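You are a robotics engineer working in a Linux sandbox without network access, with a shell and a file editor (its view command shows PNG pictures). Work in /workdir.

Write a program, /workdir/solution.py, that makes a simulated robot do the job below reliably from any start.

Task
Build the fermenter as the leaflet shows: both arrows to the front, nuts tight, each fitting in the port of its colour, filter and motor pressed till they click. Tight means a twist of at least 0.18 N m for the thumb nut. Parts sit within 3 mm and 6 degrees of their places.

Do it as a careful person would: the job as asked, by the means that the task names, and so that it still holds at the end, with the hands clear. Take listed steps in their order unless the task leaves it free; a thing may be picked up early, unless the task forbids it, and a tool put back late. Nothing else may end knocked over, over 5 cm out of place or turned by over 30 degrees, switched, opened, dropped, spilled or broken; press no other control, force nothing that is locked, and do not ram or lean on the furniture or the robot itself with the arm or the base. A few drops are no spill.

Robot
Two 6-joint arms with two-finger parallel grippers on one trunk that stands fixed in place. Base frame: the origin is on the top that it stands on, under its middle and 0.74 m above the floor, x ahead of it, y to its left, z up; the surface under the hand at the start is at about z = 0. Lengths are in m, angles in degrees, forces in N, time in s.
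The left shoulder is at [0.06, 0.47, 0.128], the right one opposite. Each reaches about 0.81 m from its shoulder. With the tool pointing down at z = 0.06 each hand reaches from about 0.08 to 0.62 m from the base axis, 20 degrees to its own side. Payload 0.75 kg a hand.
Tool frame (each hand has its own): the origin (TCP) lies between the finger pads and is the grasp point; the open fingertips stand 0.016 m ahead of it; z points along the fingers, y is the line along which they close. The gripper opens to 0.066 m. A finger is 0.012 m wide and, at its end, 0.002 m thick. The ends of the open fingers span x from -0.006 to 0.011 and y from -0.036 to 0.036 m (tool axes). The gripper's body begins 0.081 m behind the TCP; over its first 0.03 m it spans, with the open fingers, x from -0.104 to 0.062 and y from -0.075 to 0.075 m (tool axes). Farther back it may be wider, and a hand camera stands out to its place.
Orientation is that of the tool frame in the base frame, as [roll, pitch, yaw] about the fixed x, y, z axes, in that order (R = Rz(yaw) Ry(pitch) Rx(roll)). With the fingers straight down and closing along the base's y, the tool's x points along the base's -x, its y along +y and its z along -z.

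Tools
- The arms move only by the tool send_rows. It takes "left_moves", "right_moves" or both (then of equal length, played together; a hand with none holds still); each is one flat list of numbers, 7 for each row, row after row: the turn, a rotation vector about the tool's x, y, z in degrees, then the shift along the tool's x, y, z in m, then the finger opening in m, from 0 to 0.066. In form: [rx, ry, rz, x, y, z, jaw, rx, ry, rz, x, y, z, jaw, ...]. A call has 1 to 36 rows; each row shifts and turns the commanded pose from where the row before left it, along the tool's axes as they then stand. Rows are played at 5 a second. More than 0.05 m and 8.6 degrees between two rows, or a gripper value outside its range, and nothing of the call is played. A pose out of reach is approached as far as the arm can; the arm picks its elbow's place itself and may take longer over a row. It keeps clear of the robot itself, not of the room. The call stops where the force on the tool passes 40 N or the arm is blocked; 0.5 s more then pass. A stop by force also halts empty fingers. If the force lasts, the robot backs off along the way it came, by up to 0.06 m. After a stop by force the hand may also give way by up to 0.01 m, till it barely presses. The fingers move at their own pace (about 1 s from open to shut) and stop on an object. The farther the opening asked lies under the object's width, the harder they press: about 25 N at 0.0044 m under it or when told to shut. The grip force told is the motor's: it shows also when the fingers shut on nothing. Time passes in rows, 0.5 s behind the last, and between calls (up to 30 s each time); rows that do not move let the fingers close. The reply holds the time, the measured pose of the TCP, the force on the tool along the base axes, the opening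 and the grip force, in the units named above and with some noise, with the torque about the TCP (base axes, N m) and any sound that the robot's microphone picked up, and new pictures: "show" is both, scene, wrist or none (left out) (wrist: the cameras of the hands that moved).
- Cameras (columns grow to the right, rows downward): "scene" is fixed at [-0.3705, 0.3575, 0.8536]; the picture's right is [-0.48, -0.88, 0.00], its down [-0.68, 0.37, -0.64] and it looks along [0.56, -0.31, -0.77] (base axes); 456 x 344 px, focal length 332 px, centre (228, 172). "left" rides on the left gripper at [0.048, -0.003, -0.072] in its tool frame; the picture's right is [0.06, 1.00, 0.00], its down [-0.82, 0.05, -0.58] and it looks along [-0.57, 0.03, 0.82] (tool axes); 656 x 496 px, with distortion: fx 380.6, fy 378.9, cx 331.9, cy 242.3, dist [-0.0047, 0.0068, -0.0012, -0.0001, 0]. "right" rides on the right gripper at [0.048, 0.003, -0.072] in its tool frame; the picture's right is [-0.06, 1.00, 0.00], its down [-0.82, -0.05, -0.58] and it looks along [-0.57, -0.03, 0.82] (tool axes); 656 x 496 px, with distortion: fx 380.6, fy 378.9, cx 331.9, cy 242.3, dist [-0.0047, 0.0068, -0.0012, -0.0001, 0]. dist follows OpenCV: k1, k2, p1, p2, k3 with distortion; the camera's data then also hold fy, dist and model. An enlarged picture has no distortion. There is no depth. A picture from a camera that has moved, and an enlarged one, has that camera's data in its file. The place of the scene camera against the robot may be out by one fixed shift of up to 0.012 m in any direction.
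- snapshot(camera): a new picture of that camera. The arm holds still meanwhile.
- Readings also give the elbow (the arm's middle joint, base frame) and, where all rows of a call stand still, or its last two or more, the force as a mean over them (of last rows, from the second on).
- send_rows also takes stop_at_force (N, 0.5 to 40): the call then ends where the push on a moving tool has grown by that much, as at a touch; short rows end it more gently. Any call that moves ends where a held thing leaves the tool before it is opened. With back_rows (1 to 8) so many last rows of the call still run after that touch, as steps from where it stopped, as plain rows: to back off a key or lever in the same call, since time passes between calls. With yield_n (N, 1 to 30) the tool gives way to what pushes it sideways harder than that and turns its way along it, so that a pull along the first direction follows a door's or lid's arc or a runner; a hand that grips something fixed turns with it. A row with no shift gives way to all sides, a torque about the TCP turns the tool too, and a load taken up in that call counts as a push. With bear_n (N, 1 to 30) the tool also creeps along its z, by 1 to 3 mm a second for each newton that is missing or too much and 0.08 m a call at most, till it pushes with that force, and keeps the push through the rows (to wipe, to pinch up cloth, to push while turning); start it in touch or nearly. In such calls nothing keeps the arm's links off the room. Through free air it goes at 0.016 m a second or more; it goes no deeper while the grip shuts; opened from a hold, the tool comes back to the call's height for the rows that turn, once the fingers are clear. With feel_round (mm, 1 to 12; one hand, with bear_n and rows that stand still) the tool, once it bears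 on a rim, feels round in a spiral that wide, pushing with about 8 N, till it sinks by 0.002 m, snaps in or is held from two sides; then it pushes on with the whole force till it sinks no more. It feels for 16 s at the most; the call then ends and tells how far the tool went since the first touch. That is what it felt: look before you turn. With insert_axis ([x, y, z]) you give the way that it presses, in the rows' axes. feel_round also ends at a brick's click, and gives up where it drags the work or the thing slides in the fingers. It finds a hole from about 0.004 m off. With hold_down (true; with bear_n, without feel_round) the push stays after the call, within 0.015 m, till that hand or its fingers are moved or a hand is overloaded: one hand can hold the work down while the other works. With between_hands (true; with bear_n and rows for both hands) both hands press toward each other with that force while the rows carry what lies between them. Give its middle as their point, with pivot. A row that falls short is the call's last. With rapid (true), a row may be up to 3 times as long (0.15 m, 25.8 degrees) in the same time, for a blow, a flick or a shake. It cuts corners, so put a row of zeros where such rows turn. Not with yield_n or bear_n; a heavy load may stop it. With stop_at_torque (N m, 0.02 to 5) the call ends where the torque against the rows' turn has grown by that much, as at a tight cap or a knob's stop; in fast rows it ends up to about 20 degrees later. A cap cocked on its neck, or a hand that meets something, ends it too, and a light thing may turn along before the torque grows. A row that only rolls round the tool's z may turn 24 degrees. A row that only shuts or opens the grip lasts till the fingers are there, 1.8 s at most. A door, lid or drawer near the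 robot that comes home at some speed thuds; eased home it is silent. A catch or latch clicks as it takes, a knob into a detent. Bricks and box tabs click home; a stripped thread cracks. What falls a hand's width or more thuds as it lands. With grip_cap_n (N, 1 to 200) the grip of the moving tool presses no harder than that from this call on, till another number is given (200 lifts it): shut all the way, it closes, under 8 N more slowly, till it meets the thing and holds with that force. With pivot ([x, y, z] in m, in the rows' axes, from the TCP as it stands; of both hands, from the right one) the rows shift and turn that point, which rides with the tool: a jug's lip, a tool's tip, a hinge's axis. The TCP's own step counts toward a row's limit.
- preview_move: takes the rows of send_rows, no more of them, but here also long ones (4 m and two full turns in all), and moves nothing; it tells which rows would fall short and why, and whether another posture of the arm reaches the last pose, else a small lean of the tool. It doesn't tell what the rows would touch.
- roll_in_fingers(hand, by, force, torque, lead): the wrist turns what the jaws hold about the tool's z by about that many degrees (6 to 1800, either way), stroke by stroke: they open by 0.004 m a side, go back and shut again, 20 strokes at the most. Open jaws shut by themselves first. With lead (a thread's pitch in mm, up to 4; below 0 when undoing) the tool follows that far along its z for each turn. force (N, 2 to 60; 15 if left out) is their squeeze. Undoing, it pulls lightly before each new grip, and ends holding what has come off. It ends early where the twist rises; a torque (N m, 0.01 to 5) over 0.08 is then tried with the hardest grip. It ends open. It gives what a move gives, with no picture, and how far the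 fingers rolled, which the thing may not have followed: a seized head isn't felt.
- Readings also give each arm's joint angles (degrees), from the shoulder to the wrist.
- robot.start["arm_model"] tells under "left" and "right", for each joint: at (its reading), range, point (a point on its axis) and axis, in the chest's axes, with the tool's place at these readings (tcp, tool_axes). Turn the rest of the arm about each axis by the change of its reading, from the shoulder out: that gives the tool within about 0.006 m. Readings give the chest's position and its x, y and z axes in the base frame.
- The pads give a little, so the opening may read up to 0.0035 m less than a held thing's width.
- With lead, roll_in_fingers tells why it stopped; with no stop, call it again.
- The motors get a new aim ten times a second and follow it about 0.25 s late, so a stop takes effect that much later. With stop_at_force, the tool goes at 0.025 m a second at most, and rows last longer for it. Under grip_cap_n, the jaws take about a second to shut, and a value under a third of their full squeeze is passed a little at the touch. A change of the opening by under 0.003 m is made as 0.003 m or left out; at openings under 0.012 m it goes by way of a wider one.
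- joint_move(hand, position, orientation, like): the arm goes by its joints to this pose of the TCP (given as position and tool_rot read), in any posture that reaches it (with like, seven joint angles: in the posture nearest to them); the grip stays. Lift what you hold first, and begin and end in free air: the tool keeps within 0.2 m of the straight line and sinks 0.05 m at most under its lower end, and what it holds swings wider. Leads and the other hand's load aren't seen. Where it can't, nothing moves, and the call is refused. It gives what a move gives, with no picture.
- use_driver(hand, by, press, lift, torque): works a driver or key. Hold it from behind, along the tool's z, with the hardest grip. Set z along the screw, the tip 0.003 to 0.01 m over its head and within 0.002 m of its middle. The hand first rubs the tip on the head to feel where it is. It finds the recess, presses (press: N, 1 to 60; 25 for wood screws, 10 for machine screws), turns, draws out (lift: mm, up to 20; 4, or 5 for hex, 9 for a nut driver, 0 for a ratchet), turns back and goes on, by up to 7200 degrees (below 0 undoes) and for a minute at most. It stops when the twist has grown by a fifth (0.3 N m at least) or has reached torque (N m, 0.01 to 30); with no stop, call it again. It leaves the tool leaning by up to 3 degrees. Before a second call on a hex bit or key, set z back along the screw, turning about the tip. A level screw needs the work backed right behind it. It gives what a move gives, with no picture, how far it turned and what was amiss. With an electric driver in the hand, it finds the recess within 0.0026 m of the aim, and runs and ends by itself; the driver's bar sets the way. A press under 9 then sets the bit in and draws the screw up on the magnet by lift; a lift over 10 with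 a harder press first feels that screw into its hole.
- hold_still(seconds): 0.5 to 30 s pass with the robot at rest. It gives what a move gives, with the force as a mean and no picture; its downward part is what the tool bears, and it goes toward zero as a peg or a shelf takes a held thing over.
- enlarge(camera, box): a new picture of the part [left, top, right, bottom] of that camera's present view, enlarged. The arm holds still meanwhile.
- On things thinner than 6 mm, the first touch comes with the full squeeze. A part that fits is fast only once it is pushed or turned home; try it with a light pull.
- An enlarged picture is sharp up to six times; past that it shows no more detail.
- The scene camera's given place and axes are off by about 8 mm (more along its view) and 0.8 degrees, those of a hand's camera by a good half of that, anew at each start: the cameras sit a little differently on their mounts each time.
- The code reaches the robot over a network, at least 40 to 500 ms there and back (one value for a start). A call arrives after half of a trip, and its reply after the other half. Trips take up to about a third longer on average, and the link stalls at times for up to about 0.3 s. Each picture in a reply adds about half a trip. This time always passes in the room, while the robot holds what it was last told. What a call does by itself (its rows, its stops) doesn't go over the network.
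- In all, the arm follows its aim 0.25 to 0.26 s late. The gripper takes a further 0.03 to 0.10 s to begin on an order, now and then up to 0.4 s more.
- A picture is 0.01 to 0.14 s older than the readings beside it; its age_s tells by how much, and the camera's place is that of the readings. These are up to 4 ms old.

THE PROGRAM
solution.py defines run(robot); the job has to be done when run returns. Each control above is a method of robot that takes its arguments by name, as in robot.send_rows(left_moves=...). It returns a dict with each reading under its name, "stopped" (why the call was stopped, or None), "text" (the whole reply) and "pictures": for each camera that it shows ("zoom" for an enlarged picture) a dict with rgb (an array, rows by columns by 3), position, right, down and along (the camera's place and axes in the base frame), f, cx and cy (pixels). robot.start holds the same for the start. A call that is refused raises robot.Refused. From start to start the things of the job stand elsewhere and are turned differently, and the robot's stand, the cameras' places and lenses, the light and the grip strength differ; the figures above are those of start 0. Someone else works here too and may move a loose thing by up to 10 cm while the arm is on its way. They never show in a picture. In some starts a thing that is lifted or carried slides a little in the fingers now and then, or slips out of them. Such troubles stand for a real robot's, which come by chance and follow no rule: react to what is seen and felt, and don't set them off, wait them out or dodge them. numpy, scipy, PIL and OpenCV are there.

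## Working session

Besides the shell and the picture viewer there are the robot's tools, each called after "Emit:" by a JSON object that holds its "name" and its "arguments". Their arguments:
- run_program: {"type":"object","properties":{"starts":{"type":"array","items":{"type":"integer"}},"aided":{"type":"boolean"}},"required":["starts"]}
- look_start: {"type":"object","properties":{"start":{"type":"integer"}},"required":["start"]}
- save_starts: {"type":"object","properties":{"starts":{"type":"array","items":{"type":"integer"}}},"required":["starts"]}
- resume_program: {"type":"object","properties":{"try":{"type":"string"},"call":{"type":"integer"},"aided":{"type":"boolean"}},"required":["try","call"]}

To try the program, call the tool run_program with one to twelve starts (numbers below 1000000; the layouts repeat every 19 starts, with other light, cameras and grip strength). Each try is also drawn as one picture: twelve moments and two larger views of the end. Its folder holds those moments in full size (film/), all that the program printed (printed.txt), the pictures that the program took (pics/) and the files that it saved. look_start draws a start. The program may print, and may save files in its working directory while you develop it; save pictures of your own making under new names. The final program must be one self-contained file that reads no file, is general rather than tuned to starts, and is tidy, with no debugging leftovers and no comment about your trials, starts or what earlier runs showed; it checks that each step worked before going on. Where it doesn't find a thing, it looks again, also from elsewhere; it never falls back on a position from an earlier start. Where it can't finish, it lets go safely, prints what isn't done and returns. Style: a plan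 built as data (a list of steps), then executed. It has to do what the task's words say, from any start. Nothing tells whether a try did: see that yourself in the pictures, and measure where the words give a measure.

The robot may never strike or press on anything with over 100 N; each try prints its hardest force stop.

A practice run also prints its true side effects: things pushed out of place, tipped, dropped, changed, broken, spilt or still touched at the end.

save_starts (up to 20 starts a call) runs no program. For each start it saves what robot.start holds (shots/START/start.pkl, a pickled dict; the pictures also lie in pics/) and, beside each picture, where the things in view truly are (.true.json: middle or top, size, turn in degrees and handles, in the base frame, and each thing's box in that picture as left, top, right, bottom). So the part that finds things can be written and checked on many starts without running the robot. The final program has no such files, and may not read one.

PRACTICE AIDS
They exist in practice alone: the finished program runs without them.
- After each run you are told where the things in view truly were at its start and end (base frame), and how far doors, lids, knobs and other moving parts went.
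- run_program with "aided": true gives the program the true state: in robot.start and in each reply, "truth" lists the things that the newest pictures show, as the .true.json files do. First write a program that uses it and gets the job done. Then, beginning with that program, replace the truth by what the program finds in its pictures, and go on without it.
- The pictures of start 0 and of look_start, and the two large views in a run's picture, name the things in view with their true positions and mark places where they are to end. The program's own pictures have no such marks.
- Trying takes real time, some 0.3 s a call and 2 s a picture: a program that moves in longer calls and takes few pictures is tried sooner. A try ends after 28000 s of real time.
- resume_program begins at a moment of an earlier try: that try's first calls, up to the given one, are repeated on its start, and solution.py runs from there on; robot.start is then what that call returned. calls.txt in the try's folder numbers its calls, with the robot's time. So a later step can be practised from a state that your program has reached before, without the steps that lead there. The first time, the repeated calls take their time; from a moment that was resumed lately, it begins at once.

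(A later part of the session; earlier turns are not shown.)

```bash
cd /workdir && ls . src dev runs && cat src/10_head.py src/20_fit.py
```

```text
.:
dev
out
pics
runs
shots
solution.py
src
start0

dev:
a1.py
base0.py
c1.py
c2.py
c3.py
exp.py
g1.py
g2.py
g3.py
geo.py
lib.py
mm.py
mont.py
survey.py
tab.py

runs:
002_start14
003_start0
004_start14
005_start3
005_start5
005_start7
006_start0
006_start6
006_start9

src:
10_head.py
20_fit.py
30_parts.py
40_kin.py
"""Builds the fermenter of the leaflet with two soft arms.

The arms' readings are only roughly true, so every grasp and every insertion
is steered by the hand cameras: edge models of the parts are fitted to the
pictures, which tells both where the hand is and how a part sits in it.
Lengths are in metres; angles are in degrees unless a name says otherwise.
"""
import cv2
import numpy as np
from numpy.linalg import inv, norm
from scipy.spatial.transform import Rotation

# ------------------------------------------------------------------ geometry

X, Y, Z = np.eye(3)


def unit(v):
    return v / np.maximum(norm(v, axis=-1, keepdims=True), 1e-12)


def rot(radians):
    return cv2.Rodrigues(np.array(radians, float))[0]


def rotvec(R):
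    return Rotation.from_matrix(R[:3, :3]).as_rotvec()


def rx(angle):
    return rot(X * np.radians(angle))


def ry(angle):
    return rot(Y * np.radians(angle))


def rz(angle):
    return rot(Z * np.radians(angle))


def pose(R=np.eye(3), p=(0, 0, 0)):
    T = np.eye(4)
    T[:3, :3], T[:3, 3] = R[:3, :3], p
    return T


def shift(x=0.0, y=0.0, z=0.0):
    return pose(p=(x, y, z))


def apply(T, points):
    return np.asarray(points, float) @ T[:3, :3].T + T[:3, 3]


def twist(T):
    """A pose as six numbers: its rotation vector (radians) and its shift."""
    return np.r_[rotvec(T), T[:3, 3]]


def untwist(v):
    return pose(rot(v[:3]), v[3:])


def wrap(angle):
    return (angle + 180) % 360 - 180


def heading(v):
    return np.degrees(np.arctan2(v[1], v[0]))


def angle_between(a, b):
    return np.degrees(np.arctan2(norm(np.cross(a, b)), np.dot(a, b)))


def swing(a, b):
    """The least rotation that turns direction a into direction b."""
    return rot(unit(np.cross(a, b)) * np.radians(angle_between(a, b)))


def adjoint(T):
    """Carries a small twist from the frame T into the frame that T is given in."""
    A = np.zeros((6, 6))
    A[:3, :3] = A[3:, 3:] = T[:3, :3]
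    A[3:, :3] = np.cross(T[:3, 3], T[:3, :3].T).T
    return A


def spread(turn, move):
    """Covariance of a twist from its spreads in degrees and metres."""
    return np.diag(np.r_[np.radians(turn) * np.ones(3), move * np.ones(3)] ** 2)


# --------------------------------------------------------------- edge models

# The step in Lab colour that is met on going into a face of each kind.
KEYS = {
    "any": (0, 0, 0), "dark": (-1, 0, 0), "bright": (1, 0, 0),
    "red": (0, 0.85, 0.53), "green": (0, -0.87, 0.5), "blue": (0, 0.25, -0.97),
    "yellow": (0, 0, 1), "brass": (0, 0.22, 0.97), "teal": (0, -0.93, -0.36),
}


class Shape:
    """The edges of a part, and the solids that hide them, in the part's frame."""

    def __init__(self):
        self.edges = np.zeros((0, 13))  # point, tangent, inward, key, half
        self.walls, self.drums, self.blocks, self.rings = [], [], [], []

    def add(self, points, tangents, inward, key, half=0):
        columns = np.broadcast_arrays(points, tangents, inward, np.array(KEYS[key], float))
        self.edges = np.vstack([self.edges, np.c_[np.hstack(columns), np.full(len(points), half)]])

    def circle(self, at, z, radius, key="any", n=32, half=0, arc=(0, 360)):
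        """A level circle; half is 1 for only its near side, -1 for only its far side."""
        a = np.radians(arc[0] + (arc[1] - arc[0]) * (np.arange(n) + 0.5) / n)
        out = np.c_[np.cos(a), np.sin(a), 0 * a]
        self.add(np.r_[at, z] + radius * out, np.cross(Z, out), -out, key, half)

    def line(self, a, b, key="any", n=10):
        """A straight edge; seen from above, its keyed face lies on its left."""
        a, b = np.array(a, float), np.array(b, float)
        along = unit(b - a)
        self.add(a + np.outer((np.arange(n) + 0.5) / n, b - a), along, np.cross(Z, along), key)

    def cylinder(self, at, low, high, radius, key="any", n=10):
        """An upright solid cylinder, with the two outlines of its wall."""
        self.walls.append((np.array(at, float), low, high, radius, key, n))
        self.drums.append((np.array(at, float), low, high, radius))

    def outline(self, eye):
        """All edge samples for a camera at eye, and which of them it can see."""
        rows = [self.edges]
        for at, low, high, radius, key, n in self.walls:
            to_eye = eye[:2] - at
            opening = np.arccos(min(1.0, radius / max(norm(to_eye), 1e-9)))
            for side in (-1, 1):
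                a = np.arctan2(to_eye[1], to_eye[0]) + side * opening
                out = np.array([np.cos(a), np.sin(a), 0])
                row = np.tile(np.r_[np.r_[at, 0] + radius * out, Z, -out, KEYS[key], 0], (n, 1))
                row[:, 2] = low + (high - low) * (np.arange(n) + 0.5) / n
                rows.append(row)
        edges = np.vstack(rows)
        facing = -np.sum((eye - edges[:, :3]) * edges[:, 6:9], axis=1)
        return edges, (facing * edges[:, 12] >= 0) & ~self.hides(edges[:, :3], eye, -0.0003)

    def hides(self, points, eye, margin):
        """Which points lie behind or in the part's solids, grown by margin."""
        ray = eye - points
        ray[np.abs(ray) < 1e-9] = 1e-9
        hidden = np.zeros(len(points), bool)
        for at, low, high, radius in self.drums:
            ends = (np.array([[low - margin], [high + margin]]) - points[:, 2]) / ray[:, 2]
            first, last = np.maximum(ends.min(0), 0), np.minimum(ends.max(0), 1)
            off = points[:, :2] - at
            nearest = np.clip(-np.sum(off * ray[:, :2], 1) / np.sum(ray[:, :2] ** 2, 1), first, last)
            hidden |= (first < last) & (norm(off + nearest[:, None] * ray[:, :2], axis=1) < radius + margin)
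        for low, high in self.blocks:
            ends = (np.array([np.subtract(low, margin), np.add(high, margin)])[:, None] - points) / ray
            hidden |= np.maximum(ends.min(0).max(1), 0) < np.minimum(ends.max(0).min(1), 1)
        for z, inner, outer in self.rings:
            t = (z - points[:, 2]) / ray[:, 2]
            r = norm(points[:, :2] + t[:, None] * ray[:, :2], axis=1)
            hidden |= (t > 1e-3) & (t < 1) & (r > inner - margin) & (r < outer + margin)
        return hidden


class View:
    """One picture, free of distortion, ready for edge searches."""

    def __init__(self, picture):
        f = picture["f"]
        self.K = np.array([[f, 0, picture["cx"] - 0.5], [0, picture.get("fy", f), picture["cy"] - 0.5], [0, 0, 1]])
        self.rgb = np.ascontiguousarray(picture["rgb"], np.uint8)
        if picture.get("dist") is not None:
            self.rgb = cv2.undistort(self.rgb, self.K, np.array(picture["dist"], float))
        self.size = np.array(self.rgb.shape[1::-1])
        self.lab = cv2.cvtColor(cv2.GaussianBlur(self.rgb.astype(np.float32) / 255, (0, 0), 0.8), cv2.COLOR_RGB2Lab)
        self.slopes = [cv2.Sobel(self.lab, -1, 1 - k, k, scale=1 / 8) for k in (0, 1)]
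        axes = np.array([picture["right"], picture["down"], picture["along"]], float).T
        self.told = pose(Rotation.from_matrix(axes).as_matrix(), picture["position"])
        self.place = self.told
        self.blind = np.zeros(self.rgb.shape[:2], bool)
        self.screens = []  # (shape, pose in the camera's frame) of what may stand in front

    def project(self, points):
        points = np.asarray(points, float)
        return points[..., :2] / np.maximum(points[..., 2:], 1e-3) * np.diag(self.K)[:2] + self.K[:2, 2]

    def ray(self, pixel):
        pixel = np.asarray(pixel, float)
        flat = (pixel - self.K[:2, 2]) / np.diag(self.K)[:2]
        return unit(np.concatenate([flat, np.ones(flat.shape[:-1] + (1,))], axis=-1))

    def pixel(self, points):
        """Where points of the base frame show."""
        return self.project(apply(inv(self.place), points))

    def ground(self, pixel, z):
        """The point of the base frame at height z that a pixel shows."""
        ray = self.ray(pixel) @ self.place[:3, :3].T
        return self.place[:3, 3] + ray * (z - self.place[2, 3]) / np.minimum(ray[..., 2:], -1e-3)

    def shows(self, pixels):
        inside = np.all((pixels > 3) & (pixels < self.size - 4), axis=-1)
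        at = np.clip(np.rint(pixels), 0, self.size - 1).astype(int)
        return inside & ~self.blind[at[..., 1], at[..., 0]]

    def samples(self, shape, T):
        """Visible edge samples of a shape at pose T: index, point, pixel, inward normal, key."""
        edges, seen = shape.outline(inv(T)[:3, 3])
        points = apply(T, edges[:, :3])
        pixels = self.project(points)
        seen &= (points[:, 2] > 0.02) & self.shows(pixels)
        for screen, at in self.screens:
            seen &= ~screen.hides(apply(inv(at), points), inv(at)[:3, 3], 0.0015)
        edges, points, pixels = edges[seen], points[seen], pixels[seen]
        along = self.project(points + 1e-4 * edges[:, 3:6] @ T[:3, :3].T) - pixels
        inward = self.project(points + 1e-4 * edges[:, 6:9] @ T[:3, :3].T) - pixels
        normals = unit(along[:, ::-1] * (1, -1))
        normals[np.sum(normals * inward, 1) < 0] *= -1
        return np.flatnonzero(seen), edges[:, :3], pixels, normals, edges[:, 9:12]

    def steps(self, pixels, normals, keys):
        """How sharply the colour steps as keyed, for several pixels of each sample."""
        at = pixels.astype(np.float32)
        across = sum(cv2.remap(self.slopes[k], at, None, cv2.INTER_LINEAR) * normals[:, k, None, None].astype(np.float32)
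                     for k in (0, 1))
        keyed = np.einsum("nmc,nc->nm", across, keys.astype(np.float32))
        return np.where(keys.any(1)[:, None], np.maximum(keyed, 0), np.abs(across[..., 0])) * self.shows(pixels)


class Fit:
    """A shape's pose in a camera's frame, with how well the picture bears it out."""

    def __init__(self, T, weight=np.zeros((6, 6)), hits=0, count=0):
        self.T, self.weight, self.hits, self.count = T, weight, hits, count
        self.share = hits / max(count, 1)

    def good(self, share=0.5, hits=25):
        return self.share >= share and self.hits >= hits


def sensitivity(view, T, points, normals):
    """Pixels that each sample moves along its normal for a twist of the shape."""
    seen = apply(T, points)
    pull = normals * np.diag(view.K)[:2] / seen[:, 2:]
    pull = np.c_[pull, -np.sum(pull * seen[:, :2], 1) / seen[:, 2]] @ T[:3, :3]
    return np.c_[np.cross(points, pull), pull]


def nearest_edges(view, pixels, normals, keys, width):
    """For each sample, the offset of the likeliest edge along its normal, and its strength."""
    offsets = np.arange(-2.5 * width - 1, 2.5 * width + 1.01, 0.5)
    line = pixels[:, None] + offsets[:, None] * normals[:, None]
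    along = (normals[:, ::-1] * (1, -1))[:, None]
    step = sum(view.steps(line + k * along, normals, keys) for k in (-1.2, 0, 1.2)) / 3
    before, here, after = step[:, :-2], step[:, 1:-1], step[:, 2:]
    strength = here ** 2 / (here ** 2 + 2.0 ** 2) * ((here > before) & (here >= after) & (here > 0.6))
    best = np.arange(len(pixels)), np.argmax(strength * np.exp(-0.5 * (offsets[1:-1] / width) ** 2), axis=1)
    bend = np.minimum(before[best] - 2 * here[best] + after[best], -1e-6)
    return offsets[1:-1][best[1]] + np.clip(0.25 * (before[best] - after[best]) / bend, -0.25, 0.25), strength[best]


def refine(view, shape, T, doubt, start=None, widths=(4, 3, 2, 2, 1.4, 1, 1, 0.8)):
    """Pulls a shape onto the picture's edges; doubt is the covariance of the guess T."""
    guess, prior = T, inv(doubt)
    T = T if start is None else start
    for width in widths:
        _, points, pixels, normals, keys = view.samples(shape, T)
        if len(points) < 8:
            return Fit(guess)
        offset, strength = nearest_edges(view, pixels, normals, keys, width)
        J, away, step = sensitivity(view, T, points, normals), twist(inv(guess) @ T), np.zeros(6)
        for _ in range(4):
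            trust = np.sqrt(strength) / (1 + ((offset - J @ step) / width) ** 2) ** 2 / (1.5 * width) ** 2
            weight = (J.T * trust) @ J
            step = np.linalg.solve(weight + prior, (J.T * trust) @ offset - prior @ away)
        T = T @ untwist(step)
    hits = np.sum((np.abs(offset - J @ step) < 0.9) & (strength > 0.2))
    return Fit(T, weight, int(hits), len(points))


def match(view, shape, T, doubt, reach, tries=3):
    """Slides a shape over the picture, by up to reach pixels, and refines its best places."""
    _, _, pixels, normals, keys = view.samples(shape, T)
    if len(pixels) < 8:
        return Fit(T)
    some = slice(None, None, 1 + len(pixels) // 260)
    line = np.arange(-reach, reach + 0.1, 1.5)
    moves = np.stack(np.meshgrid(line, line), -1).reshape(-1, 2)
    step = view.steps(pixels[some, None] + moves, normals[some], keys[some])
    score = cv2.GaussianBlur(np.mean(step / (step + 2.5), 0).reshape(len(line), -1), (0, 0), 0.8).ravel()
    fits, middle = [], pixels.mean(0)
    for _ in range(tries):
        move = moves[np.argmax(score)]
        score[norm(moves - move, axis=1) < 6] = 0
        turned = swing(view.ray(middle), view.ray(middle + move)) @ T[:3, 3]
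        fits.append(refine(view, shape, T, doubt, start=pose(T, turned)))
    return max(fits, key=lambda fit: fit.hits * fit.share)
```

```bash
cd /workdir && cat src/30_parts.py src/40_kin.py
```

```text
# ----------------------------------------------------------------- the parts
# Each part has its axis along z. The stand's and the plate's arrows point along
# -y. A fitting has its origin where its collar rests on the plate or holder.

AXIS = (0.0, 0.0)
RIM, STUD_TOP, STUD_OUT, VESSEL_FLOOR = 0.138, 0.159, 0.078, 0.034
PLATE_TOP, BOSS_TOP, PORT_OUT = 0.008, 0.034, 0.034
SHAFT_TOP, NUT_TOP, MOTOR_TOP, CAP_TOP, HOLDER_TOP = 0.146, 0.0172, 0.078, 0.030, 0.104
PORTS = {colour: rz(angle)[:2, 0] * PORT_OUT
         for colour, angle in dict(yellow=18, dark=90, green=162, red=234, blue=306).items()}
SLOTS = {name: np.array([0.055 * i, 0.028 * j]) for name, (i, j) in dict(
    green=(-1, -1), yellow=(0, -1), filter=(1, -1), condenser=(-1, 1), blue=(0, 1), red=(1, 1)).items()}
RODS = dict(yellow=(0.080, 0.003), blue=(0.085, 0.0055), red=(0.085, 0.0055), green=(0.090, 0.0027),
            condenser=(0.020, 0.0068))  # length and radius


def add_arrow(shape, tip, z):
    corners = [(0, -tip, z), (0.009, 0.012 - tip, z), (-0.009, 0.012 - tip, z)]
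    for k in range(3):
        shape.line(corners[k - 1], corners[k], "dark", 6)


def add_flange(shape, top, lug_end, lug_side):
    """The round flange with two lugs that the stand and the plate share."""
    for side in (0, 180):
        shape.circle(AXIS, top, 0.06, n=44, arc=(side + 13, side + 167))
        lug = np.array([[0.061, -lug_side, top], [lug_end, -lug_side, top],
                        [lug_end, lug_side, top], [0.061, lug_side, top]]) @ rz(side).T
        for a, b in zip(lug, lug[1:]):
            shape.line(a, b, n=8)
        shape.blocks.append((lug.min(0) - 0.008 * Z, lug.max(0)))


def stand_shape(covered=False):
    shape, base = Shape(), 0.030
    corners = np.array([[-0.095, -0.08, 0], [0.095, -0.08, 0], [0.095, 0.08, 0], [-0.095, 0.08, 0]])
    for a, b in zip(corners, np.roll(corners, -1, 0)):
        points, along = a + np.outer(np.linspace(0.06, 0.94, 24), b - a), unit(b - a)
        inward = np.cross(Z, along)
        shape.add(points + 0.0008 * inward + base * Z, along, inward, "bright", -1)
    add_arrow(shape, 0.074, base)
    shape.drums.append((np.zeros(2), base, RIM - 0.016, 0.052))
    for x in (-STUD_OUT, STUD_OUT):
        shape.cylinder((x, 0), base, RIM - 0.008, 0.006, n=14)
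        shape.circle((x, 0), base, 0.006, n=10, half=1)
    if not covered:
        add_flange(shape, RIM, 0.086, 0.008)
        shape.circle(AXIS, RIM, 0.051, n=48, half=-1)
        shape.circle(AXIS, RIM - 0.003, 0.048, n=64)
        shape.rings += [(RIM, 0.051, 0.06), (RIM - 0.003, 0.048, 0.06), (RIM - 0.008, 0.048, 0.06)]
        for x in (-STUD_OUT, STUD_OUT):
            shape.cylinder((x, 0), RIM, STUD_TOP - 0.002, 0.003, n=5)
    return shape


def plate_shape():
    shape = Shape()
    for colour, bore in dict(yellow=0.0034, dark=0.0073, green=0.0032, red=0.0061, blue=0.0061).items():
        shape.circle(PORTS[colour], PLATE_TOP, 0.0133, colour, 40)
        shape.circle(PORTS[colour], PLATE_TOP, bore, n=14)
    add_flange(shape, PLATE_TOP, 0.090, 0.012)
    add_arrow(shape, 0.057, PLATE_TOP)
    shape.drums.append((np.zeros(2), 0, PLATE_TOP, 0.06))
    shape.cylinder(AXIS, PLATE_TOP, BOSS_TOP - 0.001, 0.013, n=6)
    shape.circle(AXIS, PLATE_TOP, 0.013, n=20, half=1)
    for x in (-STUD_OUT, STUD_OUT):
        shape.circle((x, 0), PLATE_TOP, 0.0036, n=10)
    return shape


def shaft_shape():
    shape = Shape()
    shape.circle(AXIS, 0.004, 0.047, n=72)
    shape.circle(AXIS, 0.004, 0.040, n=60)
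    shape.cylinder(AXIS, 0.075, SHAFT_TOP - 0.005, 0.005, n=18)
    shape.circle(AXIS, SHAFT_TOP, 0.0025, n=10, half=-1)
    shape.drums.append((np.zeros(2), 0.02, 0.065, 0.019))
    return shape


def nut_shape():
    shape = Shape()
    shape.cylinder(AXIS, 0.006, NUT_TOP, 0.0135, "brass", 4)
    shape.circle(AXIS, NUT_TOP, 0.0135, "brass", 48, half=-1)
    shape.circle(AXIS, NUT_TOP, 0.0135, n=30, half=1)
    shape.circle(AXIS, 0.006, 0.0135, "brass", 48, half=1)
    shape.circle(AXIS, NUT_TOP, 0.0031, "dark", 14)
    return shape


def motor_shape():
    shape = Shape()
    shape.cylinder(AXIS, 0.024, MOTOR_TOP - 0.003, 0.018, "teal", 28)
    shape.cylinder(AXIS, 0, 0.024, 0.018, n=10)
    shape.circle(AXIS, 0.024, 0.018, n=48, half=1)
    shape.circle(AXIS, 0, 0.018, n=48)
    shape.circle(AXIS, MOTOR_TOP - 0.001, 0.016, n=32)
    return shape


def fitting_shape(name, shape=None, at=AXIS, z=0.0):
    """A fitting; given a shape, only its head is added to that shape."""
    whole, shape = shape is None, shape or Shape()
    if whole and name in RODS:
        length, radius = RODS[name]
        shape.cylinder(AXIS, 0.003 - length, 0, radius, n=int(length / 0.003))
        shape.circle(AXIS, -length, radius * 0.5, n=12, half=1)
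    if name == "condenser":
        shape.cylinder(at, z, z + 0.060, 0.0113, "dark", 20)
        shape.circle(at, z, 0.0113, "dark", 36, half=1)
        shape.circle(at, z + 0.060, 0.0113, "dark", 20, half=-1)
        shape.drums.append((np.array(at), z, z + 0.074, 0.005))
    elif name == "filter":
        shape.cylinder(at, z, z + 0.014, 0.0068, n=5)
        shape.circle(at, z, 0.0068, n=20, half=1)
        shape.cylinder(at, z + 0.014, z + 0.023, 0.0125, n=4)
        shape.circle(at, z + 0.014, 0.0125, n=32, half=1)
        shape.circle(at, z + 0.023, 0.0125, "bright", 44)
        shape.drums.append((np.array(at), z, z + 0.035, 0.003))
    else:
        shape.cylinder(at, z, z + CAP_TOP - 0.001, 0.0098, name, 12)
        shape.circle(at, z + 0.0003, 0.0098, name, 32, half=1)
        shape.circle(at, z + CAP_TOP - 0.001, 0.0099, name, 32, half=-1)
        shape.drums.append((np.array(at), z, z + 0.040, 0.0035))
    return shape


def holder_shape(stocked):
    shape = Shape()
    corners = np.array([[-1, -1, 0], [1, -1, 0], [1, 1, 0], [-1, 1, 0]]) * (0.085, 0.055, 0) + HOLDER_TOP * Z
    for k in range(4):
        shape.line(corners[k - 1], corners[k], n=28)
    for name, at in SLOTS.items():
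        if name in stocked:
            fitting_shape(name, shape, at, HOLDER_TOP)
    return shape


# ---------------------------------------------------------------- kinematics
# Joints: waist, shoulder, elbow, forearm roll, wrist pitch, wrist roll.

UPPER_ARM, FOREARM, HAND, UPPER_ARM_SET = 0.30594, 0.3, 0.1997, 78.69
JOINT_LOW = np.array([-170, -100, 15, -120, 15, -170])
JOINT_HIGH = np.array([170, 66, 170, 120, 122, 170])


def euler(order, *angles):
    return Rotation.from_euler(order, np.stack(angles, -1), degrees=True).as_matrix()


def links(shoulder, q):
    """Elbow, wrist, the forearm's axes and the tool pose, for one posture or many."""
    q = np.asarray(q, float).T
    forearm = euler("ZY", q[0], q[1] + q[2] - 90)
    elbow = shoulder + UPPER_ARM * euler("ZY", q[0], q[1] - UPPER_ARM_SET)[..., 0]
    wrist = elbow + FOREARM * forearm[..., 0]
    T = np.zeros(q.shape[1:] + (4, 4))
    T[..., :3, :3] = forearm @ euler("XYX", *q[3:]) @ ry(90)
    T[..., :3, 3], T[..., 3, 3] = wrist + HAND * T[..., :3, 2], 1
    return elbow, wrist, forearm, T


def forward(shoulder, q):
    return links(shoulder, q)[3]


def backward(shoulder, T):
    """The joints for one tool pose or many; out of reach, the elbow comes out straight."""
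    wrist = T[..., :3, 3] - HAND * T[..., :3, 2] - shoulder
    span = np.clip(norm(wrist, axis=-1), 0.02, UPPER_ARM + FOREARM - 1e-6)
    waist = np.degrees(np.arctan2(wrist[..., 1], wrist[..., 0]))
    rise = np.degrees(np.arctan2(wrist[..., 2], norm(wrist[..., :2], axis=-1)))
    upper = rise + np.degrees(np.arccos((UPPER_ARM ** 2 + span ** 2 - FOREARM ** 2) / (2 * UPPER_ARM * span)))
    lower = rise - np.degrees(np.arccos((FOREARM ** 2 + span ** 2 - UPPER_ARM ** 2) / (2 * FOREARM * span)))
    hand = np.swapaxes(euler("ZY", waist, -lower), -1, -2) @ T[..., :3, :3] @ ry(-90)
    arm = np.stack([waist, UPPER_ARM_SET - upper, 90 - UPPER_ARM_SET + upper - lower], -1)
    return np.concatenate([arm, Rotation.from_matrix(hand).as_euler("XYX", degrees=True)], -1)


def joint_twists(shoulder, q):
    """The twist in the base frame for a radian of each joint, as columns."""
    elbow, wrist, forearm, T = links(shoulder, q)
    axes = np.array([Z, forearm[:, 1], forearm[:, 1], forearm[:, 0], (forearm @ rx(q[3]))[:, 1], T[:3, 2]])
    return np.c_[axes, np.cross([shoulder, shoulder, elbow, wrist, wrist, wrist], axes)].T


class ArmModel:
    """Turns an arm's readings into true poses, by errors that Calibration estimates."""

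    # Spreads of the errors: six joint offsets, a twist of the base, a twist of the camera.
    SPREAD = np.r_[np.radians([0.7, 0.3, 0.4, 2.2, 2.5, 2.2, 0.3, 0.3, 0.01]), 0.007, 0.004, 0.002,
                   np.radians([0.35, 0.35, 0.35]), 0.004, 0.004, 0.004]

    def __init__(self, shoulder, mount):
        self.shoulder, self.nominal_mount, self.errors = shoulder, mount, np.zeros(18)

    def base(self):
        return shift(*self.shoulder) @ untwist(self.errors[6:12]) @ shift(*-self.shoulder)

    def mount(self):
        return self.nominal_mount @ untwist(self.errors[12:])

    def tool(self, q):
        return self.base() @ forward(self.shoulder, q + np.degrees(self.errors[:6]))

    def joints(self, T):
        return backward(self.shoulder, inv(self.base()) @ T) - np.degrees(self.errors[:6])

    def camera(self, q):
        """The camera's pose, and its twist in the base frame for a unit of each error."""
        place = self.tool(q) @ self.mount()
        joints = joint_twists(self.shoulder, q + np.degrees(self.errors[:6]))
        return place, np.hstack([joints, adjoint(shift(*self.shoulder)), adjoint(place)])


def tempered(weight, floor):
    """A fit's weight, made no surer than the covariance floor allows."""
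    return weight @ inv(3 * np.eye(6) + floor @ weight)


class Calibration:
    """Estimates both arms' errors from all sightings of level things of known height."""

    def __init__(self, models):
        self.models, self.marks, self.sightings, self.finger_fits = models, [], [], []
        self.covariance = np.diag(np.tile(ArmModel.SPREAD, len(models)) ** 2)

    def new_mark(self, T):
        self.marks.append(T)
        return len(self.marks) - 1

    def columns(self, model):
        return slice(18 * self.models.index(model), 18 * self.models.index(model) + 18)

    def doubt(self, model, q, T):
        """Covariance that the camera's unsure pose lends to a thing at T."""
        J = adjoint(inv(T)) @ model.camera(q)[1]
        return J @ self.covariance[self.columns(model), self.columns(model)] @ J.T

    def add_fingers(self, model, fit):
        self.finger_fits.append((model, fit.T, tempered(fit.weight, spread(0.3, 0.0003))))
        self.solve()

    def add_sighting(self, model, q, mark, fit):
        if not any(m is model and k == mark and np.abs(q - old).max() < 3 for m, old, k, _, _ in self.sightings):
            self.sightings.append((model, q, mark, fit.T, tempered(fit.weight, spread(0.1, 0.0002))))
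            self.solve()

    def equations(self, size):
        first = 18 * len(self.models)
        for model, q, mark, T, weight in self.sightings:
            place, moves = model.camera(q)
            J = np.zeros((6, size))
            J[:, self.columns(model)] = -adjoint(inv(self.marks[mark])) @ moves
            J[2:5, first + 3 * mark:first + 3 * mark + 3] = np.eye(3)
            yield twist(inv(place @ T) @ self.marks[mark]), J, weight
        for model, T, weight in self.finger_fits:
            J = np.zeros((6, size))
            J[:, self.columns(model)][:, 12:] = -adjoint(model.mount())
            yield twist(inv(model.mount() @ T)), J, weight

    def solve(self):
        first = 18 * len(self.models)
        prior = np.r_[np.tile(ArmModel.SPREAD, len(self.models)), np.ones(3 * len(self.marks))] ** -2
        for tolerance in (1e3, 100, 15, 15):
            normal = np.diag(prior)
            pull = -prior * np.concatenate([m.errors for m in self.models] + [np.zeros(3 * len(self.marks))])
            for miss, J, weight in self.equations(len(prior)):
                weight = weight / (1 + miss @ weight @ miss / tolerance)
                normal += J.T @ weight @ J
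                pull -= J.T @ weight @ miss
            step = np.linalg.solve(normal, pull)
            for model in self.models:
                model.errors = model.errors + step[self.columns(model)]
            self.marks = [T @ untwist(np.r_[0, 0, s, 0]) for T, s in zip(self.marks, step[first:].reshape(-1, 3))]
        self.covariance = inv(normal)
```

```bash
cd /workdir && cat dev/lib.py dev/base0.py dev/mm.py; cat dev/c3.py | head -120
```

```text
import sys,pickle,glob,os,time
sys.path.insert(0,'/workdir/dev')
for f in sorted(glob.glob('/workdir/src/*.py')): exec(compile(open(f).read(),f,'exec'))
from mm import mont
np.set_printoptions(linewidth=200,suppress=True)
def load(d,k): return pickle.load(open(f'/workdir/runs/{d}/s{k:03d}.pkl','rb'))
def darkfingers(v):
    dark=(v.lab[...,0]<30).astype(np.uint8); n,l=cv2.connectedComponents(dark)
    m=np.isin(l,[x for x in (l[270,10],l[280,645],l[470,60],l[470,610]) if x>0]).astype(np.uint8)
    v.blind=cv2.dilate(m,np.ones((9,9)))>0
def draw(v,shape,T,im=None,sc=1):
    im=cv2.resize(v.rgb[:,:,::-1],None,fx=sc,fy=sc,interpolation=cv2.INTER_CUBIC) if im is None else im
    _,p,px,n,k=v.samples(shape,T)
    if len(p)==0: return im
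    off,st=nearest_edges(v,px,n,k,1)
    for q,o,s in zip(px,off,st): cv2.circle(im,tuple(np.rint(((q+.5)*sc-.5)*16).astype(int)),16,(0,255,0) if abs(o)<.9 and s>.2 else (0,0,255),-1,cv2.LINE_AA,4)
    return im
def crop(v,shape,T,size=480,text=None):
    _,p,px,n,k=v.samples(shape,T)
    if len(p)<2: px=np.array([[0,0],v.size])
    lo=px.min(0)-20; hi=px.max(0)+20; c=(lo+hi)/2; h=(hi-lo).max()/2; sc=size/2/h
    im=draw(v,shape,T,sc=sc); im=cv2.getRectSubPix(im,(size,size),tuple((c*sc).tolist()))
    if text: cv2.putText(im,text,(4,16),0,0.55,(255,0,255),2)
    return im
def truth(p,name):
    for t in p['truth']:
        if t['name']==name: return t
import numpy as np, cv2, pickle, time
from scipy.spatial.transform import Rotation
UP=np.array([0,0,1.])
def rot(v): return Rotation.from_rotvec(np.asarray(v,float)).as_matrix()
def rotvec(R): return Rotation.from_matrix(R).as_rotvec()
def rz(d): return rot([0,0,np.radians(d)])
def ry(d): return rot([0,np.radians(d),0])
def rx(d): return rot([np.radians(d),0,0])
def pose(R=np.eye(3),p=(0,0,0)):
    T=np.eye(4); T[:3,:3]=R; T[:3,3]=p; return T
inv=np.linalg.inv
L1,L2,L3,BEND=0.30594,0.3,0.1997,78.69
def fk(S,q):
    R0=rz(q[0]); R1=R0@ry(q[1]-BEND); R2=R0@ry(q[1]+q[2]-90)
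    W=S+R1[:,0]*L1+R2[:,0]*L2
    R=R2@rx(q[3])@ry(q[4])@rx(q[5])@ry(90)
    return pose(R,W+R[:,2]*L3)
def ik(S,T):
    W=T[:3,3]-T[:3,2]*L3-S; d=min(np.linalg.norm(W),L1+L2-1e-4)
    az=np.degrees(np.arctan2(W[1],W[0])); el=np.degrees(np.arctan2(W[2],np.hypot(W[0],W[1])))
    a=np.degrees(np.arccos((L1*L1+d*d-L2*L2)/(2*L1*d))); b=np.degrees(np.arccos((L2*L2+d*d-L1*L1)/(2*L2*d)))
    q1=BEND-el-a; q2=90-q1-(el-b)
    M=(rz(az)@ry(q1+q2-90)).T@T[:3,:3]@ry(-90)
    return np.r_[az,q1,q2,Rotation.from_matrix(M).as_euler('XYX',degrees=True)]
class Arm:
    def __init__(s,rig,h):
        s.rig,s.h=rig,h; s.S=np.array([0.06,0.47 if h=='left' else -0.47,0.128]); s.jaw=0.066
    def T(s):
        r=s.rig.last; return pose(Rotation.from_euler('xyz',r[s.h+'_tool_rot'],degrees=True).as_matrix(),r[s.h+'_position'])
    def at(s,p,lean=0,roll=0):
        p=np.array(p,float); az=np.degrees(np.arctan2(p[1]-s.S[1],p[0]-s.S[0]))
        return pose(rz(az)@ry(180-lean)@rz(roll),p)
    def send(s,rows,**k):
        for i in range(0,len(rows),36):
            r=s.rig.robot.send_rows(**{s.h+'_moves':[float(v) for row in rows[i:i+36] for v in row]},**k); s.rig.last=r
            if r['stopped']: print('STOP',r['stopped']); break
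        return r
    def move(s,T,step=0.03,**k):
        A=s.T(); qa,qb=ik(s.S,A),ik(s.S,T)
        n=max(1,int(np.ceil(np.linalg.norm(T[:3,3]-A[:3,3])/step)))
        while True:
            P=[pose(fk(s.S,qa+(qb-qa)*t)[:3,:3],A[:3,3]+(T[:3,3]-A[:3,3])*t) for t in np.linspace(0,1,n+1)]
            D=[inv(a)@b for a,b in zip(P,P[1:])]
            rows=[np.r_[np.degrees(rotvec(d[:3,:3])),d[:3,3],s.jaw] for d in D]
            if max(np.linalg.norm(r[:3]) for r in rows)<8.4: break
            n+=1
        return s.send(rows,**k)
    def grip(s,w,**k):
        s.jaw=w; return s.send([[0,0,0,0,0,0,w]],**k)
    def view(s,target,dist,lean,roll):
        T=s.at(target,lean,roll)
        for _ in range(30):
            p=np.array(target)-T[:3,:3]@(np.array([0.048,0,-0.072])+dist*np.array([-0.574,0,0.819]))
            T=s.at((p+T[:3,3])/2,lean,roll)
        return T
class Rig:
    def __init__(s,robot):
        s.robot=robot; s.last=robot.start; s.L=Arm(s,'left'); s.R=Arm(s,'right'); s.log=[]
    def snap(s,cam,tag,box=None):
        r=s.robot.enlarge(camera=cam,box=box) if box else s.robot.snapshot(camera=cam)
        p=dict(r['pictures']['zoom' if box else cam]); p.update(tag=tag,cam=cam,truth=r.get('truth'),state={k:v for k,v in s.last.items() if k not in('pictures','text')})
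        s.log.append(p); pickle.dump(p,open(f's{len(s.log)-1:03d}.pkl','wb')); return p
import sys,pickle,cv2,numpy as np,glob
def mont(ims,out,cols=3,w=None):
    if w: ims=[cv2.resize(i,(w,int(i.shape[0]*w/i.shape[1])),interpolation=cv2.INTER_AREA) for i in ims]
    H=max(i.shape[0] for i in ims); W=max(i.shape[1] for i in ims)
    rows=(len(ims)+cols-1)//cols; o=np.zeros((rows*H,cols*W,3),np.uint8)
    for k,i in enumerate(ims): o[k//cols*H:k//cols*H+i.shape[0],k%cols*W:k%cols*W+i.shape[1]]=i
    cv2.imwrite(out,o)
if __name__=='__main__':
    d=glob.glob(f'/workdir/runs/{int(sys.argv[1]):03d}_*')[0]; ims=[]
    for k in eval(sys.argv[2]):
        p=pickle.load(open(f'{d}/s{k:03d}.pkl','rb')); im=p['rgb'][:,:,::-1].copy(); cv2.putText(im,f"{k} {p['tag']}",(5,20),0,0.7,(0,0,255),2); ims.append(im)
    mont(ims,'/workdir/out/m.png',int(sys.argv[3]) if len(sys.argv)>3 else 3,int(sys.argv[4]) if len(sys.argv)>4 else None)
exec(open('/workdir/dev/lib.py').read())
obs=[o for o in pickle.load(open('/workdir/out/obs.pkl','rb')) if o['share']>0.7 and o['hits']>150]
out=[]
for run in ('004_start14','005_start5','005_start7','005_start3'):
    M={}
    for h in ('left','right'):
        Ts=[inv(pose(Rotation.from_euler('xyz',o['state'][h+'_tool_rot'],degrees=True).as_matrix(),o['state'][h+'_position']))@o['told'] for o in obs if o['h']==h]
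        m=Ts[0]@untwist(np.median([twist(inv(Ts[0])@T) for T in Ts],0)); M[h]=ArmModel(np.array([.06,.47 if h=='left' else -.47,.128]),m)
    C=Calibration(list(M.values())); mk={}; Wt={}
    for o in obs:
        if o['run']!=run: continue
        m=M[o['h']]; q=backward(m.shoulder,o['told']@inv(m.nominal_mount))
        if o['tag'] not in mk: mk[o['tag']]=C.new_mark(o['W']); Wt[o['tag']]=o['W']
        C.add_sighting(m,q,mk[o['tag']],Fit(o['T'],o['H']))
    r=np.array([a for a,J,w in C.equations(36+9)])*[57.3,57.3,57.3,1e3,1e3,1e3]; print(run,'med',np.median(abs(r),0).round(2),'chi2',np.median([a@w@a for a,J,w in C.equations(45)]).round(1),{t:((C.marks[k]-Wt[t])[:2,3]*1000).round(1).tolist() for t,k in mk.items()})
    sc=np.r_[[57.3]*9,[1e3]*3,[57.3]*3,[1e3]*3]
    for h,m in M.items():
        print('  ',h,(m.errors*sc).round(1))
        for k in range(10):
            p=load(run,k)
            if p['tag']=='fingers' and p['cam']==h and p['state'][h+'_width']>0.015: out.append((p,m.mount(),m.nominal_mount,p['state'][h+'_width']))
print((np.sqrt(np.diag(C.covariance))[:18]*sc).round(2))
pickle.dump(out,open('/workdir/out/fing.pkl','wb'))
```

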